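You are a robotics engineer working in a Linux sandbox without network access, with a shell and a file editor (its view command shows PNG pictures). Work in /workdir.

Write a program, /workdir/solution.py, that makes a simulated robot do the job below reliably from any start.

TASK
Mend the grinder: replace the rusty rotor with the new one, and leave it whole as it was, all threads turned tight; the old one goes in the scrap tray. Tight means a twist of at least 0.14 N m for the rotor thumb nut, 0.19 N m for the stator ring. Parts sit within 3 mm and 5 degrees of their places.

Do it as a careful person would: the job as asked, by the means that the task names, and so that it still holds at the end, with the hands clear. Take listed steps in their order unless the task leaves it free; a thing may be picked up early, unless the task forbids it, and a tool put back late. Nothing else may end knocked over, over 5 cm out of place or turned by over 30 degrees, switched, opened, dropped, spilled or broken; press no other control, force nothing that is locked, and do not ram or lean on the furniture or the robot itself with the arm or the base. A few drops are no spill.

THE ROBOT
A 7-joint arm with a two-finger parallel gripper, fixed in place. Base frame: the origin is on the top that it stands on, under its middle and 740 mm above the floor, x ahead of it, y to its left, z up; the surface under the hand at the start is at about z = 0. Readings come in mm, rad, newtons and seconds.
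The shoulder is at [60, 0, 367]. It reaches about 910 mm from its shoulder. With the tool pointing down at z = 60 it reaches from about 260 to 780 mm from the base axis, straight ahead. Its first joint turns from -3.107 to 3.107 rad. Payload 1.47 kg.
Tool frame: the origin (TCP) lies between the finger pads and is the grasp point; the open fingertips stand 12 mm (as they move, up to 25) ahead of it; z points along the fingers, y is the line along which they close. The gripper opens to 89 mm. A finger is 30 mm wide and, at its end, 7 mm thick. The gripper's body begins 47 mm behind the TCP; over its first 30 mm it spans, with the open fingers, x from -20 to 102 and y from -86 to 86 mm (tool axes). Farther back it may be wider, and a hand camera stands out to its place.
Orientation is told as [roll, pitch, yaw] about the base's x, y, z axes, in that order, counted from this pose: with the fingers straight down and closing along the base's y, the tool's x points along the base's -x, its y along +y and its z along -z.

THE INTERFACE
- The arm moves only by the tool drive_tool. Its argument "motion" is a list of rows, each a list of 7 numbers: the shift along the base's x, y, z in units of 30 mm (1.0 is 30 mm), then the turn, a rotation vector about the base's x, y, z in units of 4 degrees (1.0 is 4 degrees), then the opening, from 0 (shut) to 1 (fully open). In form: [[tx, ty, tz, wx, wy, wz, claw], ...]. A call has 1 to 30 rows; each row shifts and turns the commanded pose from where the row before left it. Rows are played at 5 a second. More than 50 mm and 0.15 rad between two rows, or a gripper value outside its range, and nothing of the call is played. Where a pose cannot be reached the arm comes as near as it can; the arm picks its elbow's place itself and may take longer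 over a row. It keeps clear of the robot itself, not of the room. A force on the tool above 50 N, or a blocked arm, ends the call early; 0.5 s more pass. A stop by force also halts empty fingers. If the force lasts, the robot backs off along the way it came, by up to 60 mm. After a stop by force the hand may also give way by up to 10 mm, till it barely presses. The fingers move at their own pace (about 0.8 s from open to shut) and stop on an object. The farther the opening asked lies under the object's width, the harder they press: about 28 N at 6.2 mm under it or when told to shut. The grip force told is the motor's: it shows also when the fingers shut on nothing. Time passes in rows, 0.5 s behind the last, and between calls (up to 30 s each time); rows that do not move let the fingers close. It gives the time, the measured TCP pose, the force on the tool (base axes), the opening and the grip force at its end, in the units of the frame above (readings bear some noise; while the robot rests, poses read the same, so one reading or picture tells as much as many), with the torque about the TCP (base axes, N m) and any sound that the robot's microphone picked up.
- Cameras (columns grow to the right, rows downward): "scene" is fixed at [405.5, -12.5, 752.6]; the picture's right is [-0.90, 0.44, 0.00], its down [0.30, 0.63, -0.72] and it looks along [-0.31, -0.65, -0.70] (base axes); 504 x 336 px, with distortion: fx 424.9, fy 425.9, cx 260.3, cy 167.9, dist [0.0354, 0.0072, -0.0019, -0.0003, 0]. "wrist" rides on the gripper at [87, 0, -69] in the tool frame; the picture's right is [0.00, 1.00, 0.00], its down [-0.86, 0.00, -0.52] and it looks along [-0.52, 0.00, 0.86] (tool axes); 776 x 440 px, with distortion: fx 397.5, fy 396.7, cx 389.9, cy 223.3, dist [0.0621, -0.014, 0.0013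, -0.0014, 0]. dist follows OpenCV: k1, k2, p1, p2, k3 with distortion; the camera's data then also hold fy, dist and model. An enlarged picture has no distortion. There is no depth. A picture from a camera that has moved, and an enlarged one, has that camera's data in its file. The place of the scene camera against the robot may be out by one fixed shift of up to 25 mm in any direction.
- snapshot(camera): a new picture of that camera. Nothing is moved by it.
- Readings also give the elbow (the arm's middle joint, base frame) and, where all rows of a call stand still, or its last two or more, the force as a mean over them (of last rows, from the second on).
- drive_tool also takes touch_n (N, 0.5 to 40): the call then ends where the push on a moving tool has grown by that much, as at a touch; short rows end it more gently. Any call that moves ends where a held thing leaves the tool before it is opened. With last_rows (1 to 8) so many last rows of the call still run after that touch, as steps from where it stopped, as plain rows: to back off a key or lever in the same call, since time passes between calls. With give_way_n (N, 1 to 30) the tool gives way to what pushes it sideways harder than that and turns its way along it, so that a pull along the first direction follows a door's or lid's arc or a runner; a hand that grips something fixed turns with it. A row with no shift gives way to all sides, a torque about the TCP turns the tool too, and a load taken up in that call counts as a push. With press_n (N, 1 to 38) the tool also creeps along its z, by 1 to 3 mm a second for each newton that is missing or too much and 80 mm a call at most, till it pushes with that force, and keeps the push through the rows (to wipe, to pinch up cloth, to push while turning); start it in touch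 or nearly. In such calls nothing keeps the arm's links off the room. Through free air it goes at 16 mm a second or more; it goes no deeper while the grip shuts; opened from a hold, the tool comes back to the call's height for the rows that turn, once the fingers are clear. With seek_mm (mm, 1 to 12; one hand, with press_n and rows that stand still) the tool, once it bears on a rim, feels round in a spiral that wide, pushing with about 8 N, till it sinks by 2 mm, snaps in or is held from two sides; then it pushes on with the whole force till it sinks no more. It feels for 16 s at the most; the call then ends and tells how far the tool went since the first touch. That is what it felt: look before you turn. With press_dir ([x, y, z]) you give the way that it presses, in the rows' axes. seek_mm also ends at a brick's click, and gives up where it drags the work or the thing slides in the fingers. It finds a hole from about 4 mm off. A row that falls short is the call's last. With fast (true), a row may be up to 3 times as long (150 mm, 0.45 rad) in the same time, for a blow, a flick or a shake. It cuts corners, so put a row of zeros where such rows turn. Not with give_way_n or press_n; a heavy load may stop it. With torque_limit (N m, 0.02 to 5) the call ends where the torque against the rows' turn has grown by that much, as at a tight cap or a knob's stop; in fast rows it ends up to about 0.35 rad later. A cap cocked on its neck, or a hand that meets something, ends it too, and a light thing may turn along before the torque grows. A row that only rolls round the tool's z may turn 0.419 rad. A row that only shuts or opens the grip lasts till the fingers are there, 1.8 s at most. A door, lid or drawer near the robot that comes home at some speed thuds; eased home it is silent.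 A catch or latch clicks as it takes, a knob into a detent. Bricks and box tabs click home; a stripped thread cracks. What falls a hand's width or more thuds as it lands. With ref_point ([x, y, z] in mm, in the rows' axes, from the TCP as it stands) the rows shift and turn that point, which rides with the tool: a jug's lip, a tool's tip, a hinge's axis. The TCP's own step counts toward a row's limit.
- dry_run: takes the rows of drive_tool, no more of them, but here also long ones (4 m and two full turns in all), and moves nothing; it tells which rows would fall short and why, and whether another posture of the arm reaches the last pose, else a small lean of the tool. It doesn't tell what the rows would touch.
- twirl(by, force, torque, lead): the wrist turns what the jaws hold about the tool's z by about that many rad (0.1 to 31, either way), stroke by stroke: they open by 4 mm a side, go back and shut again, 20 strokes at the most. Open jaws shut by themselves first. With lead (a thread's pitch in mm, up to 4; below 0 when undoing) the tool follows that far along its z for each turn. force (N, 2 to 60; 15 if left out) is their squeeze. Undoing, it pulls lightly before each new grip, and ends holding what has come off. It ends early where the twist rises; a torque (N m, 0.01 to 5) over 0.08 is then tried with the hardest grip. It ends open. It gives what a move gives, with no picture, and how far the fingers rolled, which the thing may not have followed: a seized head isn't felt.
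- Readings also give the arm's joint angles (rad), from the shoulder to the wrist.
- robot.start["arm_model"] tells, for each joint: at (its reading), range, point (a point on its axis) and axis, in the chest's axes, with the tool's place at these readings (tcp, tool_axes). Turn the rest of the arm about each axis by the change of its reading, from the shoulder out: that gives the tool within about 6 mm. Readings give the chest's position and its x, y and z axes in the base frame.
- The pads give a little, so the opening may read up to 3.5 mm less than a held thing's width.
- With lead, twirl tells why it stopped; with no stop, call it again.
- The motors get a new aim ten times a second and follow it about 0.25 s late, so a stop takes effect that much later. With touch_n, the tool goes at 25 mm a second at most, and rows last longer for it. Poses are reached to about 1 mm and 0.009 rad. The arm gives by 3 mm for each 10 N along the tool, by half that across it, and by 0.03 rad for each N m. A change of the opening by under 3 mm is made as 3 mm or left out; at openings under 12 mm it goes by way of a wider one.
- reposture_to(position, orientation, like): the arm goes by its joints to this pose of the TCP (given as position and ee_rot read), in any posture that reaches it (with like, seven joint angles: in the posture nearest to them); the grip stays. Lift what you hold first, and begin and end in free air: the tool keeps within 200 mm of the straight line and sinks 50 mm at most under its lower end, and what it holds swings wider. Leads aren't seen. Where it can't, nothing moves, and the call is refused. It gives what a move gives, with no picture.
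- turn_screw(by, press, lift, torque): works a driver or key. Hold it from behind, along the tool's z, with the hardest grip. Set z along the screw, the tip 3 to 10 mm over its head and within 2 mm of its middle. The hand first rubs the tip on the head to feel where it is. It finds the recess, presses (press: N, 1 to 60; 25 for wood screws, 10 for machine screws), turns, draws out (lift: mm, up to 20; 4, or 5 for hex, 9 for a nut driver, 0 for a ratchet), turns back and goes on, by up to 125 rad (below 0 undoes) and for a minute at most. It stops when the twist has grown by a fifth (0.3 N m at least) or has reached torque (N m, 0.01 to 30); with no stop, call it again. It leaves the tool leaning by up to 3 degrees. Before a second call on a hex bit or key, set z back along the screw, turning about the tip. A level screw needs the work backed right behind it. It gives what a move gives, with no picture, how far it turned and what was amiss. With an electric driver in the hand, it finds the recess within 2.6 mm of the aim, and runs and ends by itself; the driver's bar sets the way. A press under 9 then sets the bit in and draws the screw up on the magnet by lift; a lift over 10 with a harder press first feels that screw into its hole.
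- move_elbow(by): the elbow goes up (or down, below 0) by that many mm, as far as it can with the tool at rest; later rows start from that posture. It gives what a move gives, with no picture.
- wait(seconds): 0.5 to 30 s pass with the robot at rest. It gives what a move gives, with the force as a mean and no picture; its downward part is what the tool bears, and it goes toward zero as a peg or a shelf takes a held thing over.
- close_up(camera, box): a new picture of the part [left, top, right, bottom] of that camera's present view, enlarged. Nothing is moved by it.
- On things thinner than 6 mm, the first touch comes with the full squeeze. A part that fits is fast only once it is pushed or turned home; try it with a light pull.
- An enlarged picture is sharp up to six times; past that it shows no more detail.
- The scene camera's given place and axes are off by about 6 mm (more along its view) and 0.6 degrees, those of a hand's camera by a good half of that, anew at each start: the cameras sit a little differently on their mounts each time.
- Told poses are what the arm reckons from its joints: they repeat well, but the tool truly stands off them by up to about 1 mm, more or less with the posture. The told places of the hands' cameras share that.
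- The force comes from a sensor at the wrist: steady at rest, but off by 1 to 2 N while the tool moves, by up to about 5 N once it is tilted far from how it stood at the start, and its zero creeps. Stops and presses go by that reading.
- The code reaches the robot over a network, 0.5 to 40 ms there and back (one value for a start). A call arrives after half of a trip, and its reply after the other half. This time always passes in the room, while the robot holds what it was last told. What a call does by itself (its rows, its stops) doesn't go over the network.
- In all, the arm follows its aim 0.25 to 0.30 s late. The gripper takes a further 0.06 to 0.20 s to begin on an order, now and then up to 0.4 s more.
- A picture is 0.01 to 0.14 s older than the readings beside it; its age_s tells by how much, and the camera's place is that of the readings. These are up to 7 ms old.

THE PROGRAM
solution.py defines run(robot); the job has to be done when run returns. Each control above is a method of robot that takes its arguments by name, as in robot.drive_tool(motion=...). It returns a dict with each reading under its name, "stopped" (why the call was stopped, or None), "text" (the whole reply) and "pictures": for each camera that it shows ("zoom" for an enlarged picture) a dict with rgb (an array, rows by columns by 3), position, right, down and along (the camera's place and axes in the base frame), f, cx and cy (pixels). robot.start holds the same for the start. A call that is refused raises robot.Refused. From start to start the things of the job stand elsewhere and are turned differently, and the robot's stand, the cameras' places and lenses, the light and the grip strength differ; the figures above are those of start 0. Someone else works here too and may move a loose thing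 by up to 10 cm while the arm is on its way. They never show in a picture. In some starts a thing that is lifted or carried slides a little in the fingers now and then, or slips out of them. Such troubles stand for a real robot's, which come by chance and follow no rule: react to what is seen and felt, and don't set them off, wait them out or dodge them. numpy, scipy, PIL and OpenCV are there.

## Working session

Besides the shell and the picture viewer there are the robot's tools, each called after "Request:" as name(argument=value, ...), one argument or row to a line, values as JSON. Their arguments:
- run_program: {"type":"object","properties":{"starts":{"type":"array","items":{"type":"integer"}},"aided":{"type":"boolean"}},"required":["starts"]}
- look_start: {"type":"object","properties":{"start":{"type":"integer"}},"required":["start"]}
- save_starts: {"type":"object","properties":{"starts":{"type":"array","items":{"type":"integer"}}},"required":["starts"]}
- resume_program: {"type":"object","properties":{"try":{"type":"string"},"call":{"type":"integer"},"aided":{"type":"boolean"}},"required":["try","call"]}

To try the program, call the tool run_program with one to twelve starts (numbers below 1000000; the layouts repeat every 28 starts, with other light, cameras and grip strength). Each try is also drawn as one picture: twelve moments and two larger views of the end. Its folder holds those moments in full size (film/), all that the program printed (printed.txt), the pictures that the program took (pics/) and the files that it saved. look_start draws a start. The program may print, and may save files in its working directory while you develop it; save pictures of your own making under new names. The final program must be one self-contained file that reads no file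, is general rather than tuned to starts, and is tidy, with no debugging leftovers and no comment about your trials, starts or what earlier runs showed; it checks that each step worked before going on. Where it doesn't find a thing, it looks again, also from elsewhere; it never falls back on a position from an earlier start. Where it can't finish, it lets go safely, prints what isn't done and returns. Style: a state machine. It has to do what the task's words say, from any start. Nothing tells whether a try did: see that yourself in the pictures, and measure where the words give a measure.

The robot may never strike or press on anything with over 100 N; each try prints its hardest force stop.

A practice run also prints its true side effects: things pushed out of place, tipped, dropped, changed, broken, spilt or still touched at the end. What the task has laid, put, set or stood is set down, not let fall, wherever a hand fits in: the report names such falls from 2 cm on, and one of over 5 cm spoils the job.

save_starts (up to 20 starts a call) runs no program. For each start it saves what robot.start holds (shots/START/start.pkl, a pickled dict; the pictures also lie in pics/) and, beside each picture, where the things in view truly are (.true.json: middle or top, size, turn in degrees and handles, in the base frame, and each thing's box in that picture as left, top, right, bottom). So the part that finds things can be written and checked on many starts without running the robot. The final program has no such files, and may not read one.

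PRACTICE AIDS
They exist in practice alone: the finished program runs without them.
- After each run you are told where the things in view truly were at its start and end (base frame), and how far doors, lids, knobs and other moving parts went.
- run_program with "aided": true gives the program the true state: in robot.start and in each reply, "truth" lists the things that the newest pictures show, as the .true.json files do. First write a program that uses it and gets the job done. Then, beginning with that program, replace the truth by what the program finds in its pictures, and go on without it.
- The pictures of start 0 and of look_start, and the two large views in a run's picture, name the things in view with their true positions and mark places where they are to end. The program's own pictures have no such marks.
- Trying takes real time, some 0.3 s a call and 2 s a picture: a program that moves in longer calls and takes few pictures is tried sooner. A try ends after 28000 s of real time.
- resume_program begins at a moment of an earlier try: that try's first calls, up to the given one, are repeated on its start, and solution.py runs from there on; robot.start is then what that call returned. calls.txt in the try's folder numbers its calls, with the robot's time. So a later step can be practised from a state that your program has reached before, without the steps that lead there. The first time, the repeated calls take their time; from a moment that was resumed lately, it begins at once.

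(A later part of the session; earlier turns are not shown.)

```bash
cd /workdir && wc -l dev/main.py && sed -n 1,420p dev/main.py
```

```text
900 dev/main.py
"""Replace the rusty rotor of the colloid grinder and put the grinder together again.

Lengths are in mm and angles in rad, in the robot's base frame unless told otherwise.
The grinder's frame has its origin on the spindle, v towards the motor and u towards the switch.
"""
from dataclasses import dataclass

import cv2
import numpy as np
from scipy.optimize import least_squares
from scipy.spatial.transform import Rotation

FULL_OPENING = 88.8
CAMERA = (87.0, 0.0, -69.0)     # the wrist camera's place in the tool frame
FINGER_AHEAD = 25.0         # the fingertips stand this far ahead of the TCP at most
STROKE = 2.0                # the wrist rolls this far to either side
NEAREST = 260.0             # least distance of the hand from the shoulder's axis

TABLE_Z, BOARD_Z, TRAY_Z, PLATE_Z = 0.0, 9.0, 13.0, 22.0
MOTOR_TOP, SPINDLE_TOP, TRAY_TOP = 104.0, 103.0, 35.0
FLANGE_Z, FLANGE = 57.6, [(36.0, 0.0)]
BACK_OF_BOARD = 200.0       # v behind which the leaflet stands

# colours as (least hue, greatest hue, least saturation)
GREEN, BLUE, RED = (120, 180, 0.2), (188, 230, 0.35), (-20, 9, 0.55)
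BRASS, RUST = (28, 65, 0.3), (5, 32, 0.35)


class Fault(Exception):
    """A step did not work; the job can go on once the robot has looked again."""


class Stuck(Exception):
    """The job cannot be finished."""


@dataclass(eq=False)
class Part:
    """A round part. Heights other than `seat` count from its foot."""
    name: str
    seat: float             # z of the foot in the whole grinder
    height: float
    radius: float
    grip: float             # height of the TCP when it is held
    width: float            # what the fingers read when it is held
    opening: float          # opening with which the fingers pass it
    circles: list           # (radius, height) of the edges that show from above
    colour: tuple = None    # of its top face; None for bare steel or white
    pitch: float = 0.0
    thread: float = 0.0     # length of thread in engagement
    twist: float = 0.0      # least twist that counts as tight, N m
    foot: np.ndarray = None     # where it was seen last
    turned: float = 0.0         # how far it was turned since the start


def grinder_parts():
    rotor = dict(seat=69, height=24, radius=20, grip=28, width=40, opening=58, circles=[(16.1, 24), (5.3, 24)])
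    return (Part('hopper lid', 152, 26, 30, 36, 18, 42, [(29.7, 9)]),
            Part('hopper', 109, 50, 29, 49, 58, 80, [(27.4, 50), (29.0, 50)]),
            Part('stator ring', 59, 60, 29, 40, 57, 76, [(17.75, 60), (24.75, 60)], None, 1.5, 5, 0.19),
            Part('thumb nut', 93, 14, 12, 27, 23.5, 40, [(10.95, 14), (4.28, 14)], BRASS, 1.25, 8, 0.14),
            Part('rusty rotor', colour=RUST, **rotor),
            Part('new rotor', **rotor))


# ---------------------------------------------------------------- geometry

def unit(angle):
    return np.stack([np.cos(angle), np.sin(angle)], -1)


def wrap(angle):
    return (angle + np.pi) % (2 * np.pi) - np.pi


def at(xy, z):
    """The points of the plan xy at the height z."""
    xy = np.asarray(xy, float)[..., :2]
    return np.concatenate([xy, np.full(xy.shape[:-1] + (1,), float(z))], -1)


def apart(a, b):
    """Distance in the plan."""
    return np.linalg.norm(np.asarray(a)[..., :2] - np.asarray(b)[..., :2], axis=-1)


def grid(middle, cells, step):
    """A square of points in the plan, `cells` steps to each side of its middle."""
    line = np.arange(-cells, cells + 1) * step
    return np.asarray(middle, float)[:2] + np.stack(np.meshgrid(line, line, indexing='ij'), -1)


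def attitude(heading, lean):
    """The tool's turn from straight down: camera towards `heading`, fingers leaning that way."""
    return Rotation.from_euler('xyz', [0, lean, heading + np.pi])


def tool_axes(heading, lean):
    return attitude(heading, lean).as_matrix() * [-1, 1, -1]


# ---------------------------------------------------------------- pictures

class View:
    """A picture and its camera. `mount` corrects the camera's told place and turn, in its own axes."""

    def __init__(self, picture, mount=np.zeros(6)):
        self.picture = picture
        self.rgb = np.asarray(picture['rgb'], np.float32)
        self.remount(mount)

    def remount(self, mount):
        axes = np.array([self.picture[key] for key in ('right', 'down', 'along')], float).T
        self.eye = np.array(self.picture['position'], float) + axes @ mount[:3]
        self.axes = axes @ Rotation.from_rotvec(mount[3:]).as_matrix()

    def colours(self, points):
        """The colours at a 2-D array of points, and which of them lie in the picture."""
        camera = self.picture
        rays = (points - self.eye) @ self.axes
        x, y = np.moveaxis(np.clip(rays[..., :2] / np.maximum(rays[..., 2:], 1e-3), -1.5, 1.5), -1, 0)
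        k1, k2, p1, p2, k3 = camera.get('dist', [0] * 5)
        r2 = x * x + y * y
        gain = 1 + r2 * (k1 + r2 * (k2 + r2 * k3))
        column = camera['cx'] + camera['f'] * (x * gain + 2 * p1 * x * y + p2 * (r2 + 2 * x * x))
        row = camera['cy'] + camera.get('fy', camera['f']) * (y * gain + p1 * (r2 + 2 * y * y) + 2 * p2 * x * y)
        rows, columns = self.rgb.shape[:2]
        seen = (column > 1) & (column < columns - 2) & (row > 1) & (row < rows - 2)
        rgb = cv2.remap(self.rgb, column.astype(np.float32), row.astype(np.float32), cv2.INTER_CUBIC,
                        borderMode=cv2.BORDER_REPLICATE)
        return np.maximum(rgb, 0), seen

    def shows(self, colour, points):
        """Which of the points have that colour."""
        rgb, seen = self.colours(points)
        hue, saturation, value = np.moveaxis(cv2.cvtColor(rgb, cv2.COLOR_RGB2HSV), -1, 0)
        return seen & ((hue - colour[0]) % 360 < colour[1] - colour[0]) & (saturation > colour[2]) & (value > 15)

    def rays(self, points):
        return (points - self.eye) @ self.axes

    def meet(self, rays, z):
        """Where rays, in the camera's axes, meet the height z."""
        ways = rays @ self.axes.T
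        return self.eye + ways * (z - self.eye[2]) / ways[:, 2:]

    def circle_scores(self, near, cells, step, radius, z):
        """For each middle on a grid, how much of a level circle round it runs along edges (0 to 1)."""
        rim = int(radius / step) + 5
        rgb, seen = self.colours(at(grid(near, cells + rim, step), z))
        gx, gy = np.gradient(cv2.GaussianBlur(np.sqrt(rgb + 8), (0, 0), 1.2), axis=(0, 1))
        weight = (seen / ((gx * gx + gy * gy).sum(-1) + 0.05)).astype(np.float32)
        x, y = np.moveaxis(grid((0, 0), rim, step), -1, 0)
        band = np.exp(-0.5 * ((np.hypot(x, y) - radius) / step) ** 2)
        band, twice = band / band.sum(), 2 * np.arctan2(y, x)
        scores = (cv2.filter2D((gx * gx - gy * gy).sum(-1) * weight, -1, band * np.cos(twice))
                  + cv2.filter2D((2 * gx * gy).sum(-1) * weight, -1, band * np.sin(twice)))
        return scores[rim:-rim, rim:-rim]

    def candidates(self, circles, near, reach, least):
        """Feet at the height of `near` and within `reach` of it over which such circles show, best first."""
        step = float(np.clip((self.eye[2] - near[2] - circles[0][1]) / 280, 0.5, 1.2))
        cells = int(reach / step)
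        scores = np.mean([self.circle_scores(near, cells, step, r, near[2] + h) for r, h in circles], 0)
        peaks = (scores >= cv2.dilate(scores, np.ones((15, 15)))) & (scores > least)
        return at(grid(near, cells, step)[peaks], near[2])[np.argsort(-scores[peaks])][:6]

    def edge(self, middle, radius, span):
        """Rays to the strongest edge within `span` of a level circle, at 72 places round it."""
        ways = unit(np.arange(72) * np.pi / 36)
        radii = radius + np.arange(-span - 0.5, span + 0.51, 0.1)
        rgb, seen = self.colours(at(middle[:2] + ways[:, None] * radii[:, None], middle[2]))
        slope = np.linalg.norm(np.gradient(cv2.GaussianBlur(rgb, (9, 1), 2.0), axis=1), axis=-1)[:, 4:-4]
        best = slope.argmax(1)
        clear = (best > 0) & (best < slope.shape[1] - 1) & seen.all(1) & (slope.max(1) > 0.8)
        return self.rays(at(middle[:2] + ways * radii[best + 4, None], middle[2])[clear])

    def fit(self, circles, foot, level=True):
        """The foot that fits the circles' edges best, and the share of them that agree.

        With `level` the foot keeps its height; without, the circles' size in the picture tells it.
        """
        def misses(guess):
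            z = foot[2] if level else guess[2]
            return np.concatenate([apart(self.meet(rays, z + h), guess) - r for rays, (r, h) in zip(edges, circles)])

        foot = np.array(foot, float)
        for span in (1.0, 0.7):
            edges = [self.edge(foot + [0, 0, h], r, span) for r, h in circles]
            if sum(map(len, edges)) < 12:
                return foot, 0.0
            foot = least_squares(misses, foot, loss='cauchy', f_scale=0.2).x
        return foot, np.sum(np.abs(misses(foot)) < 0.4) / (72 * len(circles))

    def resembles(self, part, foot):
        """Whether the top face of a part at that foot has the part's colours."""
        ways = unit(np.arange(36) * np.pi / 18)[:, None]
        radius, height = part.circles[0]
        face = at(foot[:2] + ways * radius * np.array([[0.6], [0.8]]), foot[2] + height)
        if part.colour:
            return self.shows(part.colour, face).mean() > 0.5
        if height < part.height:
            knob = at(foot[:2] + ways * [[2], [5]], foot[2] + part.height)
            return np.median(self.colours(knob)[0]) < 0.55 * np.median(self.colours(face)[0])
        return part.height > 30 or max(self.shows(c, face).mean() for c in (RUST, BRASS)) < 0.3

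    def measure(self, circles, near, reach, rises):
        """Like `fit`, for a foot that may be `reach` beside `near` and about one of `rises` above it."""
        fits = [self.fit(circles, foot, level=False) for rise in rises
                for foot in self.candidates(circles, near + [0, 0, rise], reach, 0.15)[:1]]
        return max(fits, key=lambda fit: fit[1], default=(near, 0.0))

    def find(self, part, near, reach):
        """The foot of the part, if it stands at the height of `near` and within `reach` of it."""
        for foot in self.candidates(part.circles, near, reach, 0.4):
            foot, share = self.fit(part.circles, foot)
            if share > 0.4 and self.resembles(part, foot):
                return foot
        return None


def largest_patch(mask):
    count, labels, stats, _ = cv2.connectedComponentsWithStats(mask.astype(np.uint8))
    return labels == 1 + stats[1:, cv2.CC_STAT_AREA].argmax() if count > 1 else mask


def filled(mask):
    """The convex hull of a mask."""
    hull = np.zeros(mask.shape, np.uint8)
    if mask.any():
        cv2.fillConvexPoly(hull, cv2.convexHull(cv2.findNonZero(mask.astype(np.uint8))), 1)
    return hull > 0


def spot_grinder(view):
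    """Roughly the middle of the blue machine on the green board, or None."""
    plan = grid((0, 0), 250, 4.0)
    green = cv2.morphologyEx(view.shows(GREEN, at(plan, BOARD_Z)).astype(np.uint8), cv2.MORPH_OPEN, np.ones((3, 3)))
    board = filled(largest_patch(cv2.dilate(green, np.ones((9, 9)))))
    blue = largest_patch(view.shows(BLUE, at(plan, MOTOR_TOP / 2)) & board)
    return plan[blue].mean(0) if blue.sum() > 300 else None


def calibrate(views, lid, feet):
    """The wrist camera's mount and the lid's foot that agree best with these views of the lid."""
    def misses(guess):
        parts = [guess[:3] / 3.5, guess[3:6] / 0.007]
        for view, rays in zip(views, edges):
            view.remount(guess[:6])
            parts.append(apart(view.meet(rays, lid.seat + height), guess[6:]) - radius)
        return np.concatenate(parts)

    radius, height = lid.circles[0]
    guess = np.r_[np.zeros(6), np.mean(feet, 0)[:2]]
    for span in (3.0, 1.5, 1.0):
        edges = [view.edge(foot + [0, 0, height], radius, span) for view, foot in zip(views, feet)]
        guess = least_squares(misses, guess, x_scale=[1] * 3 + [0.005] * 3 + [1] * 2, loss='soft_l1').x
        error = np.median(np.abs(misses(guess)[6:]))
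        feet = [at(guess[6:], lid.seat)] * len(views)
    return guess[:6], feet[0], error


# ---------------------------------------------------------------- the arm

class Arm:
    """Drives the tool and keeps track of its commanded pose: aim, heading and lean."""

    def __init__(self, robot):
        self.robot, self.now = robot, robot.start
        self.shoulder = np.add(self.now['chest position'], self.now['arm_model']['point'][1])
        self.opening = min(self.now['grip_width'], FULL_OPENING)
        self.heading = self.bearing(self.position) - self.now['joint angles'][6]
        self.adopt_measured_pose()

    @property
    def position(self):
        return np.array(self.now['position'], float)

    @property
    def roll(self):
        return self.bearing(self.aim) - self.heading

    @property
    def axes(self):
        return Rotation.from_euler('xyz', self.now['ee_rot']).as_matrix() * [-1, 1, -1]

    def adopt_measured_pose(self):
        self.aim, self.turn = self.position, Rotation.from_euler('xyz', self.now['ee_rot'])
        self.heading += wrap(self.now['ee_rot'][2] - np.pi - self.heading)
        self.lean = self.now['ee_rot'][1] if self.now['ee_rot'][1] > 0.03 else 0.0

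    def bearing(self, point):
        return np.arctan2(point[1] - self.shoulder[1], point[0] - self.shoulder[0])

    def reach(self, z, lean=0.0):
        """How far from the shoulder's axis the TCP gets at that height, with a margin."""
        wrist_drop = self.shoulder[2] - z - 247 * np.cos(lean) + 76 * np.sin(lean)
        return np.sqrt(649 ** 2 - wrist_drop ** 2) + 76 * np.cos(lean) + 247 * np.sin(lean) - 12

    def lean_for(self, point):
        """The least lean with which the TCP reaches the point."""
        leans = np.arange(0, 0.75, 0.05)
        return leans[min(np.sum(self.reach(point[2], leans) < apart(point, self.shoulder)), len(leans) - 1)]

    def within_reach(self, point, lean=0.0):
        distance = np.clip(apart(point, self.shoulder), NEAREST, self.reach(point[2], lean))
        return at(self.shoulder[:2] + distance * unit(self.bearing(point)), point[2])

    def play(self, poses, **limits):
        """Goes through (aim, heading, lean) poses. Tells whether one of the given limits stopped it."""
        for first in range(0, len(poses), 30):
            rows, origin = [], self.aim
            for aim, heading, lean in poses[first:first + 30]:
                turn = attitude(heading, lean)
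                rotation = (turn * self.turn.inv()).as_rotvec() / np.radians(4)
                rows.append([*(aim - self.aim) / 30, *rotation, self.opening / FULL_OPENING])
                self.aim, self.turn, self.heading, self.lean = aim, turn, heading, lean
            self.now = self.robot.drive_tool(motion=np.array(rows).tolist(), **limits)
            stopped, text = self.now['stopped'], self.now['text']
            if not stopped and 'out of reach' not in text:
                continue
            if "row's line" in text:
                way = (self.aim - origin) / np.linalg.norm(self.aim - origin)
                self.aim = origin + way * ((self.position - origin) @ way)
            else:
                self.adopt_measured_pose()
            if limits and stopped and ('asked' in stopped or 'seek_mm' in limits):
                return True
            raise Fault(stopped or 'a pose is out of reach')
        return False

    def move(self, aim, heading=None, step=40.0, rate=0.13, rest=0, **limits):
        """Goes straight to `aim` in rows of `step` mm and `rate` rad at most, then stands for `rest` rows."""
        shift, turn = aim - self.aim, 0.0 if heading is None else heading - self.heading
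        count = int(np.ceil(max(1, np.linalg.norm(shift) / step, abs(turn) / rate)))
        shares = np.minimum(np.arange(1, count + rest + 1) / count, 1)
        return self.play([(self.aim + s * shift, self.heading + s * turn, self.lean) for s in shares], **limits)

    def move_z(self, z, **options):
        return self.move(at(self.aim, z), **options)

    def swing(self, aim, heading, lean):
        """Goes to a pose on an arc round the shoulder."""
        here = np.array([apart(self.aim, self.shoulder), self.bearing(self.aim), self.aim[2], self.heading, self.lean])
        there = np.array([apart(aim, self.shoulder), self.bearing(aim), aim[2], heading, lean])
        way = there - here
        length = np.linalg.norm([way[0], way[1] * max(here[0], there[0]), way[2]])
        count = int(np.ceil(max(1, length / 45, np.hypot(way[3], way[4]) / 0.13)))
        stops = here + np.arange(1, count + 1)[:, None] / count * way
        self.play([(at(self.shoulder[:2] + r * unit(b), z), h, tilt) for r, b, z, h, tilt in stops])

    def raise_elbow(self):
        """Long wrist rolls let the elbow sink to one side; this brings it up again."""
        if abs(self.now['joint angles'][2]) > 0.6:
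            self.now = self.robot.move_elbow(by=200)

    def set_opening(self, opening):
        self.opening = opening
        self.move(self.aim)


def hand_outline(opening):
    """Points on the underside of the fingers and the gripper's body, in the tool frame."""
    fingers = [(x, side * (opening / 2 + y), z) for x in (-15, 15) for side in (-1, 1)
               for y, z in ((0, FINGER_AHEAD), (8, FINGER_AHEAD), (14, 0), (22, -20), (35, -35))]
    body = [(x, y, -47) for x in np.linspace(-20, 102, 7) for y in np.linspace(-86, 86, 9)]
    wrist = [(x, y, -77) for x in (-55, 115) for y in (-50, 0, 50)]
    return np.array(fingers + body + wrist, float)


# ---------------------------------------------------------------- the job

class Job:
    """The state machine. Each state is a method that returns the next state."""

    def __init__(self, robot):
        self.robot, self.arm = robot, Arm(robot)
        self.parts = self.lid, self.hopper, self.ring, self.nut, self.old_rotor, self.new_rotor = grinder_parts()
        covers = [self.lid, self.hopper, self.ring, self.nut]
        self.steps = ([(part, 'board') for part in covers] + [(self.old_rotor, 'tray')]
                      + [(part, 'grinder') for part in [self.new_rotor] + covers[::-1]])
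        self.mount = np.zeros(6)
        self.camera_offset = np.zeros(3)    # between the told places of the wrist camera and of the tool
        self.views = []
        self.axis = self.frame = self.tray = self.board = None
        self.hold = None        # the held part's foot in the tool frame
        self.faults = 0

    def run(self):
        state = self.find_grinder
        try:
            while state:
                try:
                    state = state()
                except (Fault, self.robot.Refused) as fault:
                    state = self.after_fault(fault)
        except Stuck as reason:
            self.give_up(reason)

    @property
    def part(self):
        return self.steps[0][0]

    # ------------------------------------------------------------ what stands where

    def to_base(self, uv):
        return self.axis + np.asarray(uv, float) @ self.frame

    def to_grinder(self, points):
        return (np.asarray(points)[..., :2] - self.axis) @ self.frame.T

    def on_axis(self, part):
        return part.foot is not None and apart(part.foot, self.axis) < 12

    def standing(self):
        return [part for part in self.parts if part.foot is not None and (self.hold is None or part is not self.part)]

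    def column_top(self):
        return max([SPINDLE_TOP] + [part.foot[2] + part.height for part in self.standing() if self.on_axis(part)])
```

```bash
cd /workdir && sed -n 420,900p dev/main.py
```

```text
    def clearance(self, points):
        """The least distance of points (along the last axis but one) from what stands about, but for the part in work."""
        blocks = [  # middle (u, v), half sizes, radius of the corners, top
            ((0, 56), (60, 114), 0, PLATE_Z + 5), ((0, 115), (40, 60), 0, MOTOR_TOP), ((50, 115), (15, 25), 0, 85),
            ((-55, -22), (22, 12), 0, FLANGE_Z), ((0, 0), (0, 0), 45, FLANGE_Z), ((0, 0), (0, 0), 30, self.column_top()),
            (self.to_grinder(self.tray), (57, 57), 0, TRAY_TOP), (self.to_grinder((0, 0)), (0, 0), 200, 90)]
        blocks += [((0, BACK_OF_BOARD + 100 + top / 2), (330, 120), 0, top) for top in (60, 130, 200, 270)]
        blocks += [(self.to_grinder(part.foot), (0, 0), part.radius, part.foot[2] + part.height)
                   for part in self.standing() if part is not self.part]
        uv, gaps = self.to_grinder(points), []
        for middle, half, radius, top in blocks:
            beside = np.linalg.norm(np.maximum(np.abs(uv - middle) - half, 0), axis=-1) - radius
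            gaps.append(np.maximum(beside, points[..., 2] - top).min(-1))
        return np.min(gaps, 0)

    def best_heading(self, foot, lean=0.0):
        """The heading that leaves the open hand room at the part in work, and how much room."""
        rolls = np.zeros(1) if lean else np.arange(-2.8, 2.81, 0.1)
        headings = self.arm.bearing(foot) - rolls
        outline = hand_outline(self.part.opening) - self.nominal_hold(lean)
        room = self.clearance(np.array([foot + outline @ tool_axes(heading, lean).T for heading in headings]))
        best = np.argmax(np.minimum(room, 22) - 2 * np.abs(rolls))
        return headings[best], room[best]

    def nominal_hold(self, lean):
        """The foot of the part in work in the tool frame, so that the fingertips stay above it."""
        height = self.part.grip + 15 * np.sin(lean) - FINGER_AHEAD * (1 - np.cos(lean))
        return tool_axes(0, lean).T @ [12 * np.sin(lean), 0, -height]

    def parking_spot(self):
        """A bare spot of the board, near the grinder, where the hand has room."""
        plan, bare = self.board
        inside = cv2.distanceTransform(bare.astype(np.uint8), cv2.DIST_L2, 5) * apart(plan[0, 0], plan[0, 1])
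        spots, inside = plan[::4, ::4].reshape(-1, 2), inside[::4, ::4].ravel()
        distance = apart(spots, self.arm.shoulder)
        others = np.min([apart(spots, part.foot) for part in self.standing()], 0)
        usable = (inside > self.part.radius + 5) & (others > 75) & (distance > NEAREST + 70) & (distance < self.arm.reach(220) - 10)
        cost = apart(spots, self.axis) / 10 + np.maximum(50 - inside, 0) + np.maximum(105 - others, 0) / 2
        best, best_cost = None, np.inf
        for index in np.flatnonzero(usable)[np.argsort(cost[usable])]:
            if cost[index] >= best_cost:
                break
            foot = at(spots[index], BOARD_Z)
            heading, room = self.best_heading(foot, self.arm.lean)
            total = cost[index] + 3 * max(20 - room, 0) + 4 * abs(self.arm.bearing(foot) - heading)
            if room > 5 and total < best_cost:
                best, best_cost = (foot, heading), total
        if best is None:
            raise Stuck('there is no room on the board')
        return best

    def floor_at(self, xy):
        """The height of what a loose part would stand on there."""
        u, v = self.to_grinder(xy)
        plan, bare = self.board
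        if abs(u) < 60 and -58 < v < 170:
            return PLATE_Z
        if np.abs(self.to_grinder(xy) - self.to_grinder(self.tray)).max() < 50:
            return TRAY_Z
        return BOARD_Z if apart(plan[filled(bare)], xy).min() < 5 else TABLE_Z

    # ------------------------------------------------------------ moving and looking

    def fly(self, aim, heading, lean=0.0):
        """Goes to a pose over everything on the board."""
        hang = FINGER_AHEAD if self.hold is None else self.part.grip
        cruise = max(self.column_top(), MOTOR_TOP) + hang + 22
        if apart(aim, self.arm.aim) < 15 and abs(heading - self.arm.heading) < 0.2:
            cruise = min(cruise, aim[2])
        if self.arm.aim[2] < cruise - 1:
            self.arm.move(self.arm.within_reach(at(self.arm.aim, cruise), self.arm.lean))
        self.arm.raise_elbow()
        self.arm.swing(self.arm.within_reach(at(aim, max(cruise, aim[2])), lean), heading, lean)
        self.arm.move(self.arm.within_reach(aim, lean), rest=1)

    def look(self):
        picture = self.robot.snapshot(camera='wrist')['pictures']['wrist']
        return View(dict(picture, position=picture['position'] - self.camera_offset), self.mount)

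    def look_from(self, aim, roll=0.0):
        """A picture from a pose near `aim`; the hand leans to see what lies beyond its reach."""
        lean = 0.0 if roll else min(self.arm.lean_for(aim), 0.5)
        aim = self.arm.within_reach(aim, lean)
        self.fly(aim, self.arm.bearing(aim) - roll, lean)
        return self.look()

    def board_views(self):
        """Pictures along the board, from high up."""
        across = np.arctan2(*self.frame[1, ::-1])
        for u, side in ((170, -1), (-170, -1), (-100, 1), (100, 1), (300, -1), (-300, -1)):
            aim = self.to_base((u, 45 + 75 * side))
            roll = np.clip(wrap(self.arm.bearing(aim) - across - (side < 0) * np.pi), -2.4, 2.4)
            yield self.look_from(at(aim, 300), roll + 0.01)

    def find_tray(self, view):
        """The middle of the red tray, if all of it shows."""
        plan = grid(self.axis, 160, 3.0)
        red = filled(largest_patch(view.shows(RED, at(plan, TRAY_TOP - 8))))
        whole = view.colours(at(plan, TRAY_TOP - 8))[1][cv2.dilate(red.astype(np.uint8), np.ones((5, 5))) > 0].all()
        return plan[red].mean(0) if whole and red.sum() * 9 > 95 ** 2 else None

    def update_axis(self, view):
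        """Measures the spindle's place by the flange round it."""
        for near in view.candidates(FLANGE, at(self.axis, FLANGE_Z), 15, 0.2)[:1]:
            middle, share = view.fit(FLANGE, near)
            if share > 0.25:
                self.axis = middle[:2]
                return True
        return False

    def held(self):
        return self.arm.opening == 0 and abs(self.arm.now['grip_width'] - self.part.width) < 4

    def check_hold(self):
        """Takes a picture, measures in it how the part sits in the fingers, and returns it."""
        view, arm = self.look(), self.arm
        foot, share = view.measure(self.part.circles, arm.position + arm.axes @ self.hold, 10, (0, -3, 3, -6))
        hold = arm.axes.T @ (foot - arm.position)
        if share > 0.3 and abs(hold[1]) < 1.5:
            self.hold = hold * [1, 0, 1]
        return view

    def aim_for(self, foot, heading, lean=0.0):
        """Where the TCP has to be for the held part to stand at `foot`."""
        return foot - tool_axes(heading, lean) @ self.hold

    def let_go(self, opening=None):
        """Opens the fingers and draws them off the part."""
        if self.hold is not None:
            self.part.foot = self.arm.position + tool_axes(self.arm.heading, self.arm.lean) @ self.hold
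            self.part.turned += self.arm.heading
            self.hold = None
        self.arm.set_opening(opening or self.part.opening)
        self.arm.move_z(self.arm.aim[2] + 45, step=20)

    # ------------------------------------------------------------ states: getting to know the place

    def find_grinder(self):
        """Looks for the lid: first where the scene camera shows the grinder, then all round the robot."""
        arm = self.arm
        arm.move_z(max(arm.aim[2], 340))
        middle = spot_grinder(View(self.robot.snapshot(camera='scene')['pictures']['scene']))
        places = [arm.shoulder[:2] + 560 * unit(bearing) for bearing in np.arange(-1.6, 1.7, 0.4)]
        for place in ([] if middle is None else [middle] * 2) + places:
            aim = arm.within_reach(at(place, 330))
            roll = 0.0 if abs(arm.roll) > 1 and apart(aim, arm.aim) < 5 else np.copysign(STROKE, arm.roll)
            arm.swing(aim, arm.bearing(aim) - roll, 0.0)
            arm.move(aim)
            for foot in (view := self.look()).candidates(self.lid.circles, at(aim, self.lid.seat), 220, 0.5):
                if view.resembles(self.lid, foot):
                    self.axis = foot[:2]
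                    return self.calibrate_camera
        raise Stuck('the grinder was not found')

    def calibrate_camera(self):
        """Sees the lid from all sides, which tells how the wrist camera sits and where the spindle is."""
        arm, side = self.arm, np.copysign(1, self.arm.roll)
        views, feet, offsets = [], [], []
        self.camera_offset = np.zeros(3)
        for roll, z, shift in ((2.4, 225, (0, 0)), (1.2, 320, (-30, 50)), (0.0, 225, (-25, -45)),
                               (-1.2, 290, (-35, 45)), (-2.4, 225, (0, 0))):
            heading = arm.bearing(self.axis) - side * roll
            aim = arm.within_reach(at(self.axis + shift @ unit(heading + np.array([0, np.pi / 2])), z))
            arm.swing(aim, heading, 0.0)
            arm.move(aim)
            view = View(self.look().picture)
            offsets.append(view.eye - arm.position - arm.axes @ CAMERA)
            for foot in view.candidates(self.lid.circles, at(self.axis, self.lid.seat), 30, 0.4)[:1]:
                views.append(view)
                feet.append(foot)
        if len(views) < 4:
            raise Fault('the lid does not show from all sides')
        self.mount, foot, error = calibrate(views, self.lid, feet)
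        if error > 0.5:
            raise Fault('the views of the lid do not agree')
        self.camera_offset = at(np.mean(offsets, 0), 0)
        self.axis = foot[:2] - self.camera_offset[:2]
        self.views = views
        for part in self.parts[:-1]:
            part.foot = at(self.axis, part.seat)

        def plate_match(yaw):
            self.frame = unit(yaw + np.array([0, np.pi / 2]))
            inside, outside = (at(self.to_base([[(s * u, v) for v in range(-50, 170, 5)] for s in (-1, 1)]), PLATE_Z)
                               for u in (56, 65))
            return sum(view.shows(BLUE, inside).sum() + view.shows(GREEN, outside).sum() for view in views)

        plate_match(max(np.radians(np.arange(360)), key=plate_match))
        return self.survey

    def survey(self):
        """Maps the bare board and finds the tray and the new rotor."""
        plan = grid(self.axis, 110, 4.0)
        bare = np.any([view.shows(GREEN, at(plan, BOARD_Z)) for view in self.views], 0)
        for count, view in enumerate(self.board_views(), 1):
            bare |= view.shows(GREEN, at(plan, BOARD_Z))
            if self.tray is None:
                self.tray = self.find_tray(view)
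            if self.new_rotor.foot is None:
                self.new_rotor.foot = view.find(self.new_rotor, at(self.arm.aim, BOARD_Z), 260)
            if count > 1 and self.tray is not None and self.new_rotor.foot is not None:
                self.board = plan, cv2.morphologyEx(bare.astype(np.uint8), cv2.MORPH_CLOSE, np.ones((2, 2))) > 0
                return self.begin_step
        raise Stuck('the scrap tray was not found' if self.tray is None else 'the new rotor was not found')

    # ------------------------------------------------------------ states: taking a part

    def begin_step(self):
        if not self.steps:
            return self.finish
        return self.look_at_tray if self.steps[0][1] == 'tray' else self.locate

    def look_at_tray(self):
        tray = self.find_tray(self.look_from(at(self.tray, 250)))
        if tray is None:
            tray = next((t for t in map(self.find_tray, self.board_views()) if t is not None), None)
        if tray is None:
            raise Stuck('the scrap tray was not found')
        self.tray = tray
        return self.locate

    def locate(self):
        """Stands the hand over the part and measures its place."""
        arm, part = self.arm, self.part
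        for _ in range(3):
            lean = arm.lean_for(part.foot + [0, 0, part.grip]) and arm.lean_for(at(part.foot, 150)) + 0.05
            if self.on_axis(part):
                heading = arm.bearing(self.axis) - (STROKE if part.pitch else 0.0)
            else:
                heading = self.best_heading(part.foot, lean)[0]
            arm.opening = part.opening
            self.fly(part.foot + [0, 0, max(part.grip, part.height) + 75], heading, lean)
            view = self.look()
            foot = view.find(part, part.foot, 30)
            if foot is None:
                return self.search
            shift, part.foot = apart(foot, part.foot), foot
            if shift < 6:
                return self.grasp
        raise Fault(f'the {part.name} is not where it seemed to be')

    def search(self):
        """Looks for a part that is not where it was left."""
        part = self.part

        def views():
            for roll in (0.0, 1.6, -1.6):
                yield self.look_from(at(self.to_base(np.minimum(self.to_grinder(part.foot), (np.inf, 110))), 250), roll)
            yield from self.board_views()

        for view in views():
            for near, reach in ((at(self.arm.aim, BOARD_Z), 250), (at(self.axis, part.seat), 8), (at(self.arm.aim, TABLE_Z), 250)):
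                foot = view.find(part, near, reach)
                if foot is not None and self.to_grinder(foot)[1] < BACK_OF_BOARD:
                    part.foot = foot if reach < 10 else at(foot, self.floor_at(foot))
                    self.count_fault(f'the {part.name} does not stay in place')
                    return self.locate
        raise Stuck(f'the {part.name} was not found standing anywhere')

    def grasp(self):
        arm, part = self.arm, self.part
        hold = self.nominal_hold(arm.lean)
        aim = part.foot - tool_axes(arm.heading, arm.lean) @ hold
        arm.move(at(aim, part.foot[2] + part.height + FINGER_AHEAD + 12))
        if arm.move(aim, step=6, rest=1, touch_n=5):
            raise Fault(f'the fingers met something on their way round the {part.name}')
        arm.set_opening(0)
        if not self.held():
            raise Fault(f'the fingers missed the {part.name}')
        self.hold = hold
        part.turned -= arm.heading
        self.check_hold()
        return self.unscrew if part.pitch and self.on_axis(part) else self.lift

    def turn(self, angle, rate, **limits):
        """Turns the held part along its thread; above 0 undoes it."""
        arm, part = self.arm, self.part
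        heading, z = arm.heading, part.foot[2]
        rise = part.pitch / (2 * np.pi)
        stopped = arm.move(self.aim_for(at(self.axis, z + angle * rise), heading + angle), heading + angle, rate=rate, **limits)
        part.foot = at(self.axis, z + (arm.heading - heading) * rise)
        if not self.held():
            raise Fault(f'the fingers lost the {part.name}')
        return stopped

    def regrip(self, roll):
        """Takes the part on its thread anew, with the wrist at that roll."""
        arm, part = self.arm, self.part
        arm.set_opening(part.width + 12)
        self.hold = self.nominal_hold(0.0)
        heading = arm.bearing(self.axis) - roll
        arm.move(self.aim_for(part.foot, heading), heading, rate=0.41)
        arm.set_opening(0)
        if not self.held():
            raise Fault(f'the fingers missed the {part.name}')

    def comes_free(self):
        """Whether a light pull raises the held part; if not, the hand goes back."""
        arm = self.arm
        aim, z = arm.aim, arm.position[2]
        arm.move_z(aim[2] + 7, step=1.5, touch_n=9)
        if arm.position[2] > z + 4:
            return True
        arm.move(aim)
        return False

    def unscrew(self):
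        """Undoes the part stroke by stroke, till a light pull brings it off its thread."""
        arm, part = self.arm, self.part
        self.axis = part.foot[:2]
        thread_end = part.seat + part.thread
        while part.foot[2] < thread_end + 2 * part.pitch:
            self.turn(arm.roll + STROKE, 0.41)
            if part.foot[2] > thread_end - 0.2 and self.comes_free():
                return self.lift
            self.regrip(STROKE)
        raise Fault(f'the {part.name} does not come off its thread')

    def lift(self):
        arm, part = self.arm, self.part
        clear = self.column_top() + part.grip + 5 if self.on_axis(part) else arm.aim[2] + 25
        if arm.move_z(max(clear, arm.aim[2] + 5), step=5, touch_n=15):
            raise Fault(f'the {part.name} sticks')
        if not self.held():
            raise Fault(f'the fingers lost the {part.name}')
        goal = 'board' if arm.lean else self.steps[0][1]
        return {'board': self.park, 'tray': self.scrap, 'grinder': self.install}[goal]

    # ------------------------------------------------------------ states: putting a part down

    def lower(self, z):
        """Lowers the held part till it touches, which should be with the TCP at z. Tells how much higher that was."""
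        if not self.arm.move_z(z + 8, step=6, touch_n=5):
            self.arm.move_z(z - 6, step=1.5, touch_n=4)
        if not self.held():
            raise Fault(f'the fingers lost the {self.part.name}')
        return self.arm.position[2] - z

    def park(self):
        arm, part = self.arm, self.part
        foot, heading = self.parking_spot()
        self.fly(self.aim_for(foot, heading, arm.lean) + [0, 0, 75], heading, arm.lean)
        self.check_hold()
        if abs(self.lower(self.aim_for(foot, heading, arm.lean)[2])) > 5:
            raise Fault(f'the {part.name} did not come down on the board')
        self.let_go()
        part.foot[2] = BOARD_Z
        return self.check_step

    def scrap(self):
        arm, part = self.arm, self.part
        heading = arm.bearing(self.tray)
        place = self.tray - (20 * unit(heading) if arm.lean_for(at(self.tray, 45)) else 0)
        lean = arm.lean_for(at(place, 45))
        aim = at(place, TRAY_Z + self.hold[2] * np.cos(lean) + part.radius * np.sin(lean))
        self.fly(aim + [0, 0, 60], heading, lean)
        self.look()
        if abs(self.lower(aim[2])) > 8:
            raise Fault(f'the {part.name} did not come down in the tray')
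        self.let_go(part.width + 12)
        part.foot[2] = TRAY_Z
        return self.check_step

    def install(self):
        """Brings the part over the spindle and lowers it to its seat, or to the start of its thread."""
        arm, part = self.arm, self.part
        bearing = arm.bearing(self.axis)
        roll = -STROKE if part.pitch else np.clip(wrap(bearing + part.turned), -STROKE, STROKE)
        self.fly(self.aim_for(at(self.axis, self.column_top() + 30), bearing - roll), bearing - roll)
        self.update_axis(self.check_hold())
        aim = self.aim_for(at(self.axis, part.seat + part.thread), arm.heading)
        arm.move(at(aim, self.column_top() + self.hold[2] + 8))
        above = self.lower(aim[2])
        for _ in range(2):
            if above > 1.5:
                arm.move(arm.aim, press_n=8, seek_mm=4)
                above = arm.position[2] - aim[2]
        if abs(above) > 2.5 or not self.held():
            raise Fault(f'the {part.name} did not go into its place')
        if part.pitch:
            return self.screw_on
        self.let_go()
        part.foot = at(self.axis, part.seat)
        return self.check_step

    def screw_on(self):
        """Runs the part down its thread, slowly at the end, till the twist rises."""
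        arm, part = self.arm, self.part
        part.foot = at(self.axis, part.seat + part.thread - 1)
        arm.move(self.aim_for(part.foot, arm.heading))
        done, length = 0.0, 2 * np.pi * part.thread / part.pitch
        while done < length + 2 * np.pi:
            if arm.roll > STROKE - 0.3:
                if done < 2.5 * STROKE and self.comes_free():
                    break
                self.regrip(-STROKE)
            heading, quick = arm.heading, length - 2.5 - done
            angle = min(STROKE - arm.roll, quick if quick > 0.3 else np.inf)
            stopped = self.turn(-angle, 0.41 if quick > 0.3 else 0.12, torque_limit=1.1 * part.twist)
            done += heading - arm.heading
            part.foot[2] = max(part.foot[2], part.seat)
            if stopped:
                if done < length - np.pi:
                    raise Fault(f'the {part.name} binds on its thread')
                return self.tighten
        raise Fault(f'the {part.name} does not take its thread')

    def tighten(self):
        """Turns the part with a new grip till it resists with more than the twist asked for."""
        part = self.part
        for factor in (1.6, 1.6, 1.25):
            part.foot[2] = part.seat
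            self.regrip(-0.5)
            if self.turn(-0.9, 0.04, torque_limit=factor * part.twist):
                self.let_go()
                part.foot = at(self.axis, part.seat)
                return self.check_step
        raise Fault(f'the {part.name} does not get tight')

    def check_step(self):
        """Looks whether the part stands where it was put."""
        arm, (part, goal) = self.arm, self.steps[0]
        arm.move(arm.within_reach(at(arm.aim, part.foot[2] + max(part.grip, part.height) + 75), arm.lean), rest=1)
        view = self.look()
        foot = view.find(part, part.foot, 45 if goal == 'tray' else 15)
        if foot is None:
            return self.search
        part.foot = foot
        if goal != ('grinder' if self.on_axis(part) else 'tray' if foot[2] == TRAY_Z else 'board'):
            return self.locate
        if goal == 'grinder':
            self.update_axis(view)
            if apart(foot, self.axis) > 2:
                raise Fault(f'the {part.name} is not seated')
        self.steps.pop(0)
        self.faults = 0
        return self.begin_step

    def finish(self):
        self.arm.move(self.arm.within_reach(at(self.arm.aim, 330)))
        print('The grinder is whole and tight with its new rotor; the rusty one lies in the scrap tray.')

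    # ------------------------------------------------------------ states: when something goes wrong

    def count_fault(self, fault):
        self.faults += 1
        if self.faults > 8:
            raise Stuck(fault)

    def after_fault(self, fault):
        self.count_fault(fault)
        return self.recover

    def recover(self):
        """Frees the hand, so that the part in work can be looked for again."""
        if self.board is None:
            return self.find_grinder
        if self.hold is not None and self.held():
            if not (self.part.pitch and apart(self.arm.aim, self.axis) < 5 and not self.comes_free()):
                self.arm.move_z(max(self.arm.aim[2], self.column_top() + self.part.grip + 10), step=5, touch_n=15)
                return self.park
        self.let_go()
        self.part.foot[2] = self.part.seat if self.on_axis(self.part) else self.floor_at(self.part.foot)
        return self.locate

    def give_up(self, reason):
        """Sets down what the hand holds, draws back and tells what is left to do."""
        try:
            if self.hold is not None and self.held():
                self.arm.move_z(FINGER_AHEAD, step=3, touch_n=3)
            if self.arm.opening == 0:
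                self.let_go()
            self.arm.move(self.arm.within_reach(at(self.arm.aim, 330), self.arm.lean))
        except (Fault, self.robot.Refused) as fault:
            print(f'The hand could not draw back: {fault}.')
        print(f'Not finished: {reason}. Still to do:', '; '.join(f'{part.name} to the {goal}' for part, goal in self.steps))


def run(robot):
    Job(robot).run()
```

```bash
cd /workdir && cat dev/names.py dev/wrap.py build.sh ev.sh dev/runs.py; ls runs | tail -30
```

```text
STATES='find_grinder calibrate_camera survey look_at_tray locate search grasp unscrew lift park scrap install screw_on tighten check_step finish after_fault recover give_up'
TRACED='find measure resembles find_tray update_axis parking_spot lower check_hold comes_free'


# ======== development wrapper (not part of the final program) ========
import traceback as _tb, time as _time
_LOG=open('log.txt','w')
def _p(*a):
    print(*a,file=_LOG); _LOG.flush()
_STD=('t','position','ee_rot','force','ft_torque','grip_width','grip_force','joint angles','elbow',"joints allow a turn about the tool's z of",'chest position','chest axes','mean force')
class _Log:
    def __init__(s,robot): s._r=robot; s.start=robot.start; s.Refused=robot.Refused; s.n=0; s.T={}; s.note(robot.start); s.last=robot.start; s.rel={}
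    def note(s,r):
        for t in r.get('truth',[]): s.T[t['name']]=t
    def __getattr__(s,name):
        def f(**kw):
            s.n+=1
            try: r=getattr(s._r,name)(**kw)
            except s.Refused as e:
                _p('#%d REFUSED'%s.n,e); raise
            old=dict(s.T); s.note(r)
            if 'position' in r and name!='snapshot':
                s.last=r
                extra=' | '.join(l for l in r['text'].split('\n') if l.split(':')[0] not in _STD).replace("; the commanded pose now lies on the row's line, as far along as the tool got",'').replace('the force on the tool changed by as much as was asked','touch').replace('; the commanded pose is now the measured one',';M')
                _p('#%d %s%s t%.0f'%(s.n,name[:2],len(kw.get('motion',[])) or '',r['t']),r['position'],r['ee_rot'],'F',r.get('mean force',r['force']),'Tz',r['ft_torque'][2],'j',np.round(r['joint angles'],1).tolist(),'w',r['grip_width'],round(r['grip_force']),extra)
            else: _p('#%d %s'%(s.n,name),kw.get('camera',''),r['text'][:90] if name=='dry_run' else '')
            for k,t in s.T.items():
                if 'centre' in t and k in old and (t['centre'],t['tilt'])!=(old[k]['centre'],old[k]['tilt']):
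                    _p('      ~',k,t['centre'],'tilt',t['tilt'],'yaw',t['yaw'],'rel',np.round(np.array(t['centre'])-s.last['position'],1).tolist())
            return r
        return f
def _fmt(x):
    if isinstance(x,np.ndarray): return str(np.round(x,2).tolist()) if x.size<9 else 'arr'
    if isinstance(x,(tuple,list)): return '('+', '.join(map(_fmt,x))+')'
    if isinstance(x,(float,np.floating)): return '%.2f'%x
    if isinstance(x,Part): return x.name
    return getattr(x,'__name__',None) or (str(x) if isinstance(x,(str,int,bool,np.bool_,type(None),Exception)) else '.')
_EV=[]
def _trace(cls,name,enter=False):
    f=getattr(cls,name)
    def g(self,*a,**k):
        if enter: _p('== %s [%s]'%(name,self.steps[0][0].name if self.steps else ''),*map(_fmt,a))
        if name in('after_fault','search','give_up'): _EV.append('%s#%d:%s'%(self.steps[0][0].name if self.steps else '',self.robot.n,str(a[0])[:45] if a else name))
        r=f(self,*a,**k)
        if not enter: _p('   .',name,*map(_fmt,a),'->',_fmt(r),_fmt(self.axis) if name=='update_axis' else _fmt(self.hold) if name=='check_hold' else '')
        return r
    g.__name__=name; setattr(cls,name,g)
for _n in STATES.split():
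    if hasattr(Job,_n): _trace(Job,_n,True)
for _n in TRACED.split():
    for _c in (Job,View):
        if hasattr(_c,_n) and not (_c is Job and _n in STATES.split()): _trace(_c,_n)
def run(robot):
    robot=_Log(robot); job=Job(robot)
    try:
        if 'PRE' in globals(): PRE(job)
        job.run()
    except Exception:
        _p(_tb.format_exc()); print(_tb.format_exc()[-300:])
    _p('MOUNT',job.mount.tolist()); _p('OFFSET',job.camera_offset.tolist()); _p('EVENTS',_EV)
    print('t %.0f'%robot.last['t'],'; '.join(_EV)[:300])
#!/bin/bash
cd /workdir
{ cat dev/main.py; cat dev/names.py; [ -n "$1" ] && cat $1; cat dev/wrap.py; } > solution.py; python3 -c "import ast;ast.parse(open('solution.py').read())"
#!/bin/bash
# ev.sh run from to
awk -v a=$2 -v b=$3 '/^#[0-9]+ /{n=substr($1,2)+0} n>=a&&n<=b' runs/$1/log.txt | sed -E 's/ j \[[^]]*\]//; s/\] \[[-0-9.]+, [-0-9.]+, ([-0-9.]+)\] F/] \1 F/' | cut -c1-${4:-170}
import re,glob,json,sys,numpy as np,cv2
def load(path):
    d=json.load(open(path.replace('.png','.json'))); d['rgb']=cv2.imread(path)[:,:,::-1].copy(); return d
def shots(run):
    """(call, state, part, file, tcp, ee_rot) per snapshot, and the mount"""
    fs=[f for f in sorted(glob.glob(f'{run}/pics/*.png'),key=lambda f:int(f.split('/')[-1].split('_')[0])) if not f.split('/')[-1].startswith('000_')]
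    out=[]; st=pt=None; mount=np.zeros(6); pose=None
    for l in open(f'{run}/log.txt'):
        m=re.match(r'== (\w+) \[(.*?)\]',l)
        if m: st,pt=m.groups()
        m=re.match(r'#\d+ \w+ t\d+ (\[.*?\]) (\[.*?\])',l)
        if m: pose=[np.array(json.loads(g)) for g in m.groups()]
        m=re.match(r'#(\d+) snapshot',l)
        if m and len(out)<len(fs): out.append((int(m.group(1)),st,pt,fs[len(out)],*(pose or [None,None])))
        if l.startswith('MOUNT'): mount=np.array(json.loads(l[6:]))
    return out,mount
010_start0
011_start0
012_start0
013_start0
014_start1
014_start10
014_start11
014_start12
014_start2
014_start3
014_start4
014_start5
014_start6
014_start7
014_start8
014_start9
015_start0
015_start12
015_start4
016_start0
017_start0
018_start12
019_start0
019_start1
019_start12
019_start13
019_start17
019_start22
019_start4
019_start8
```

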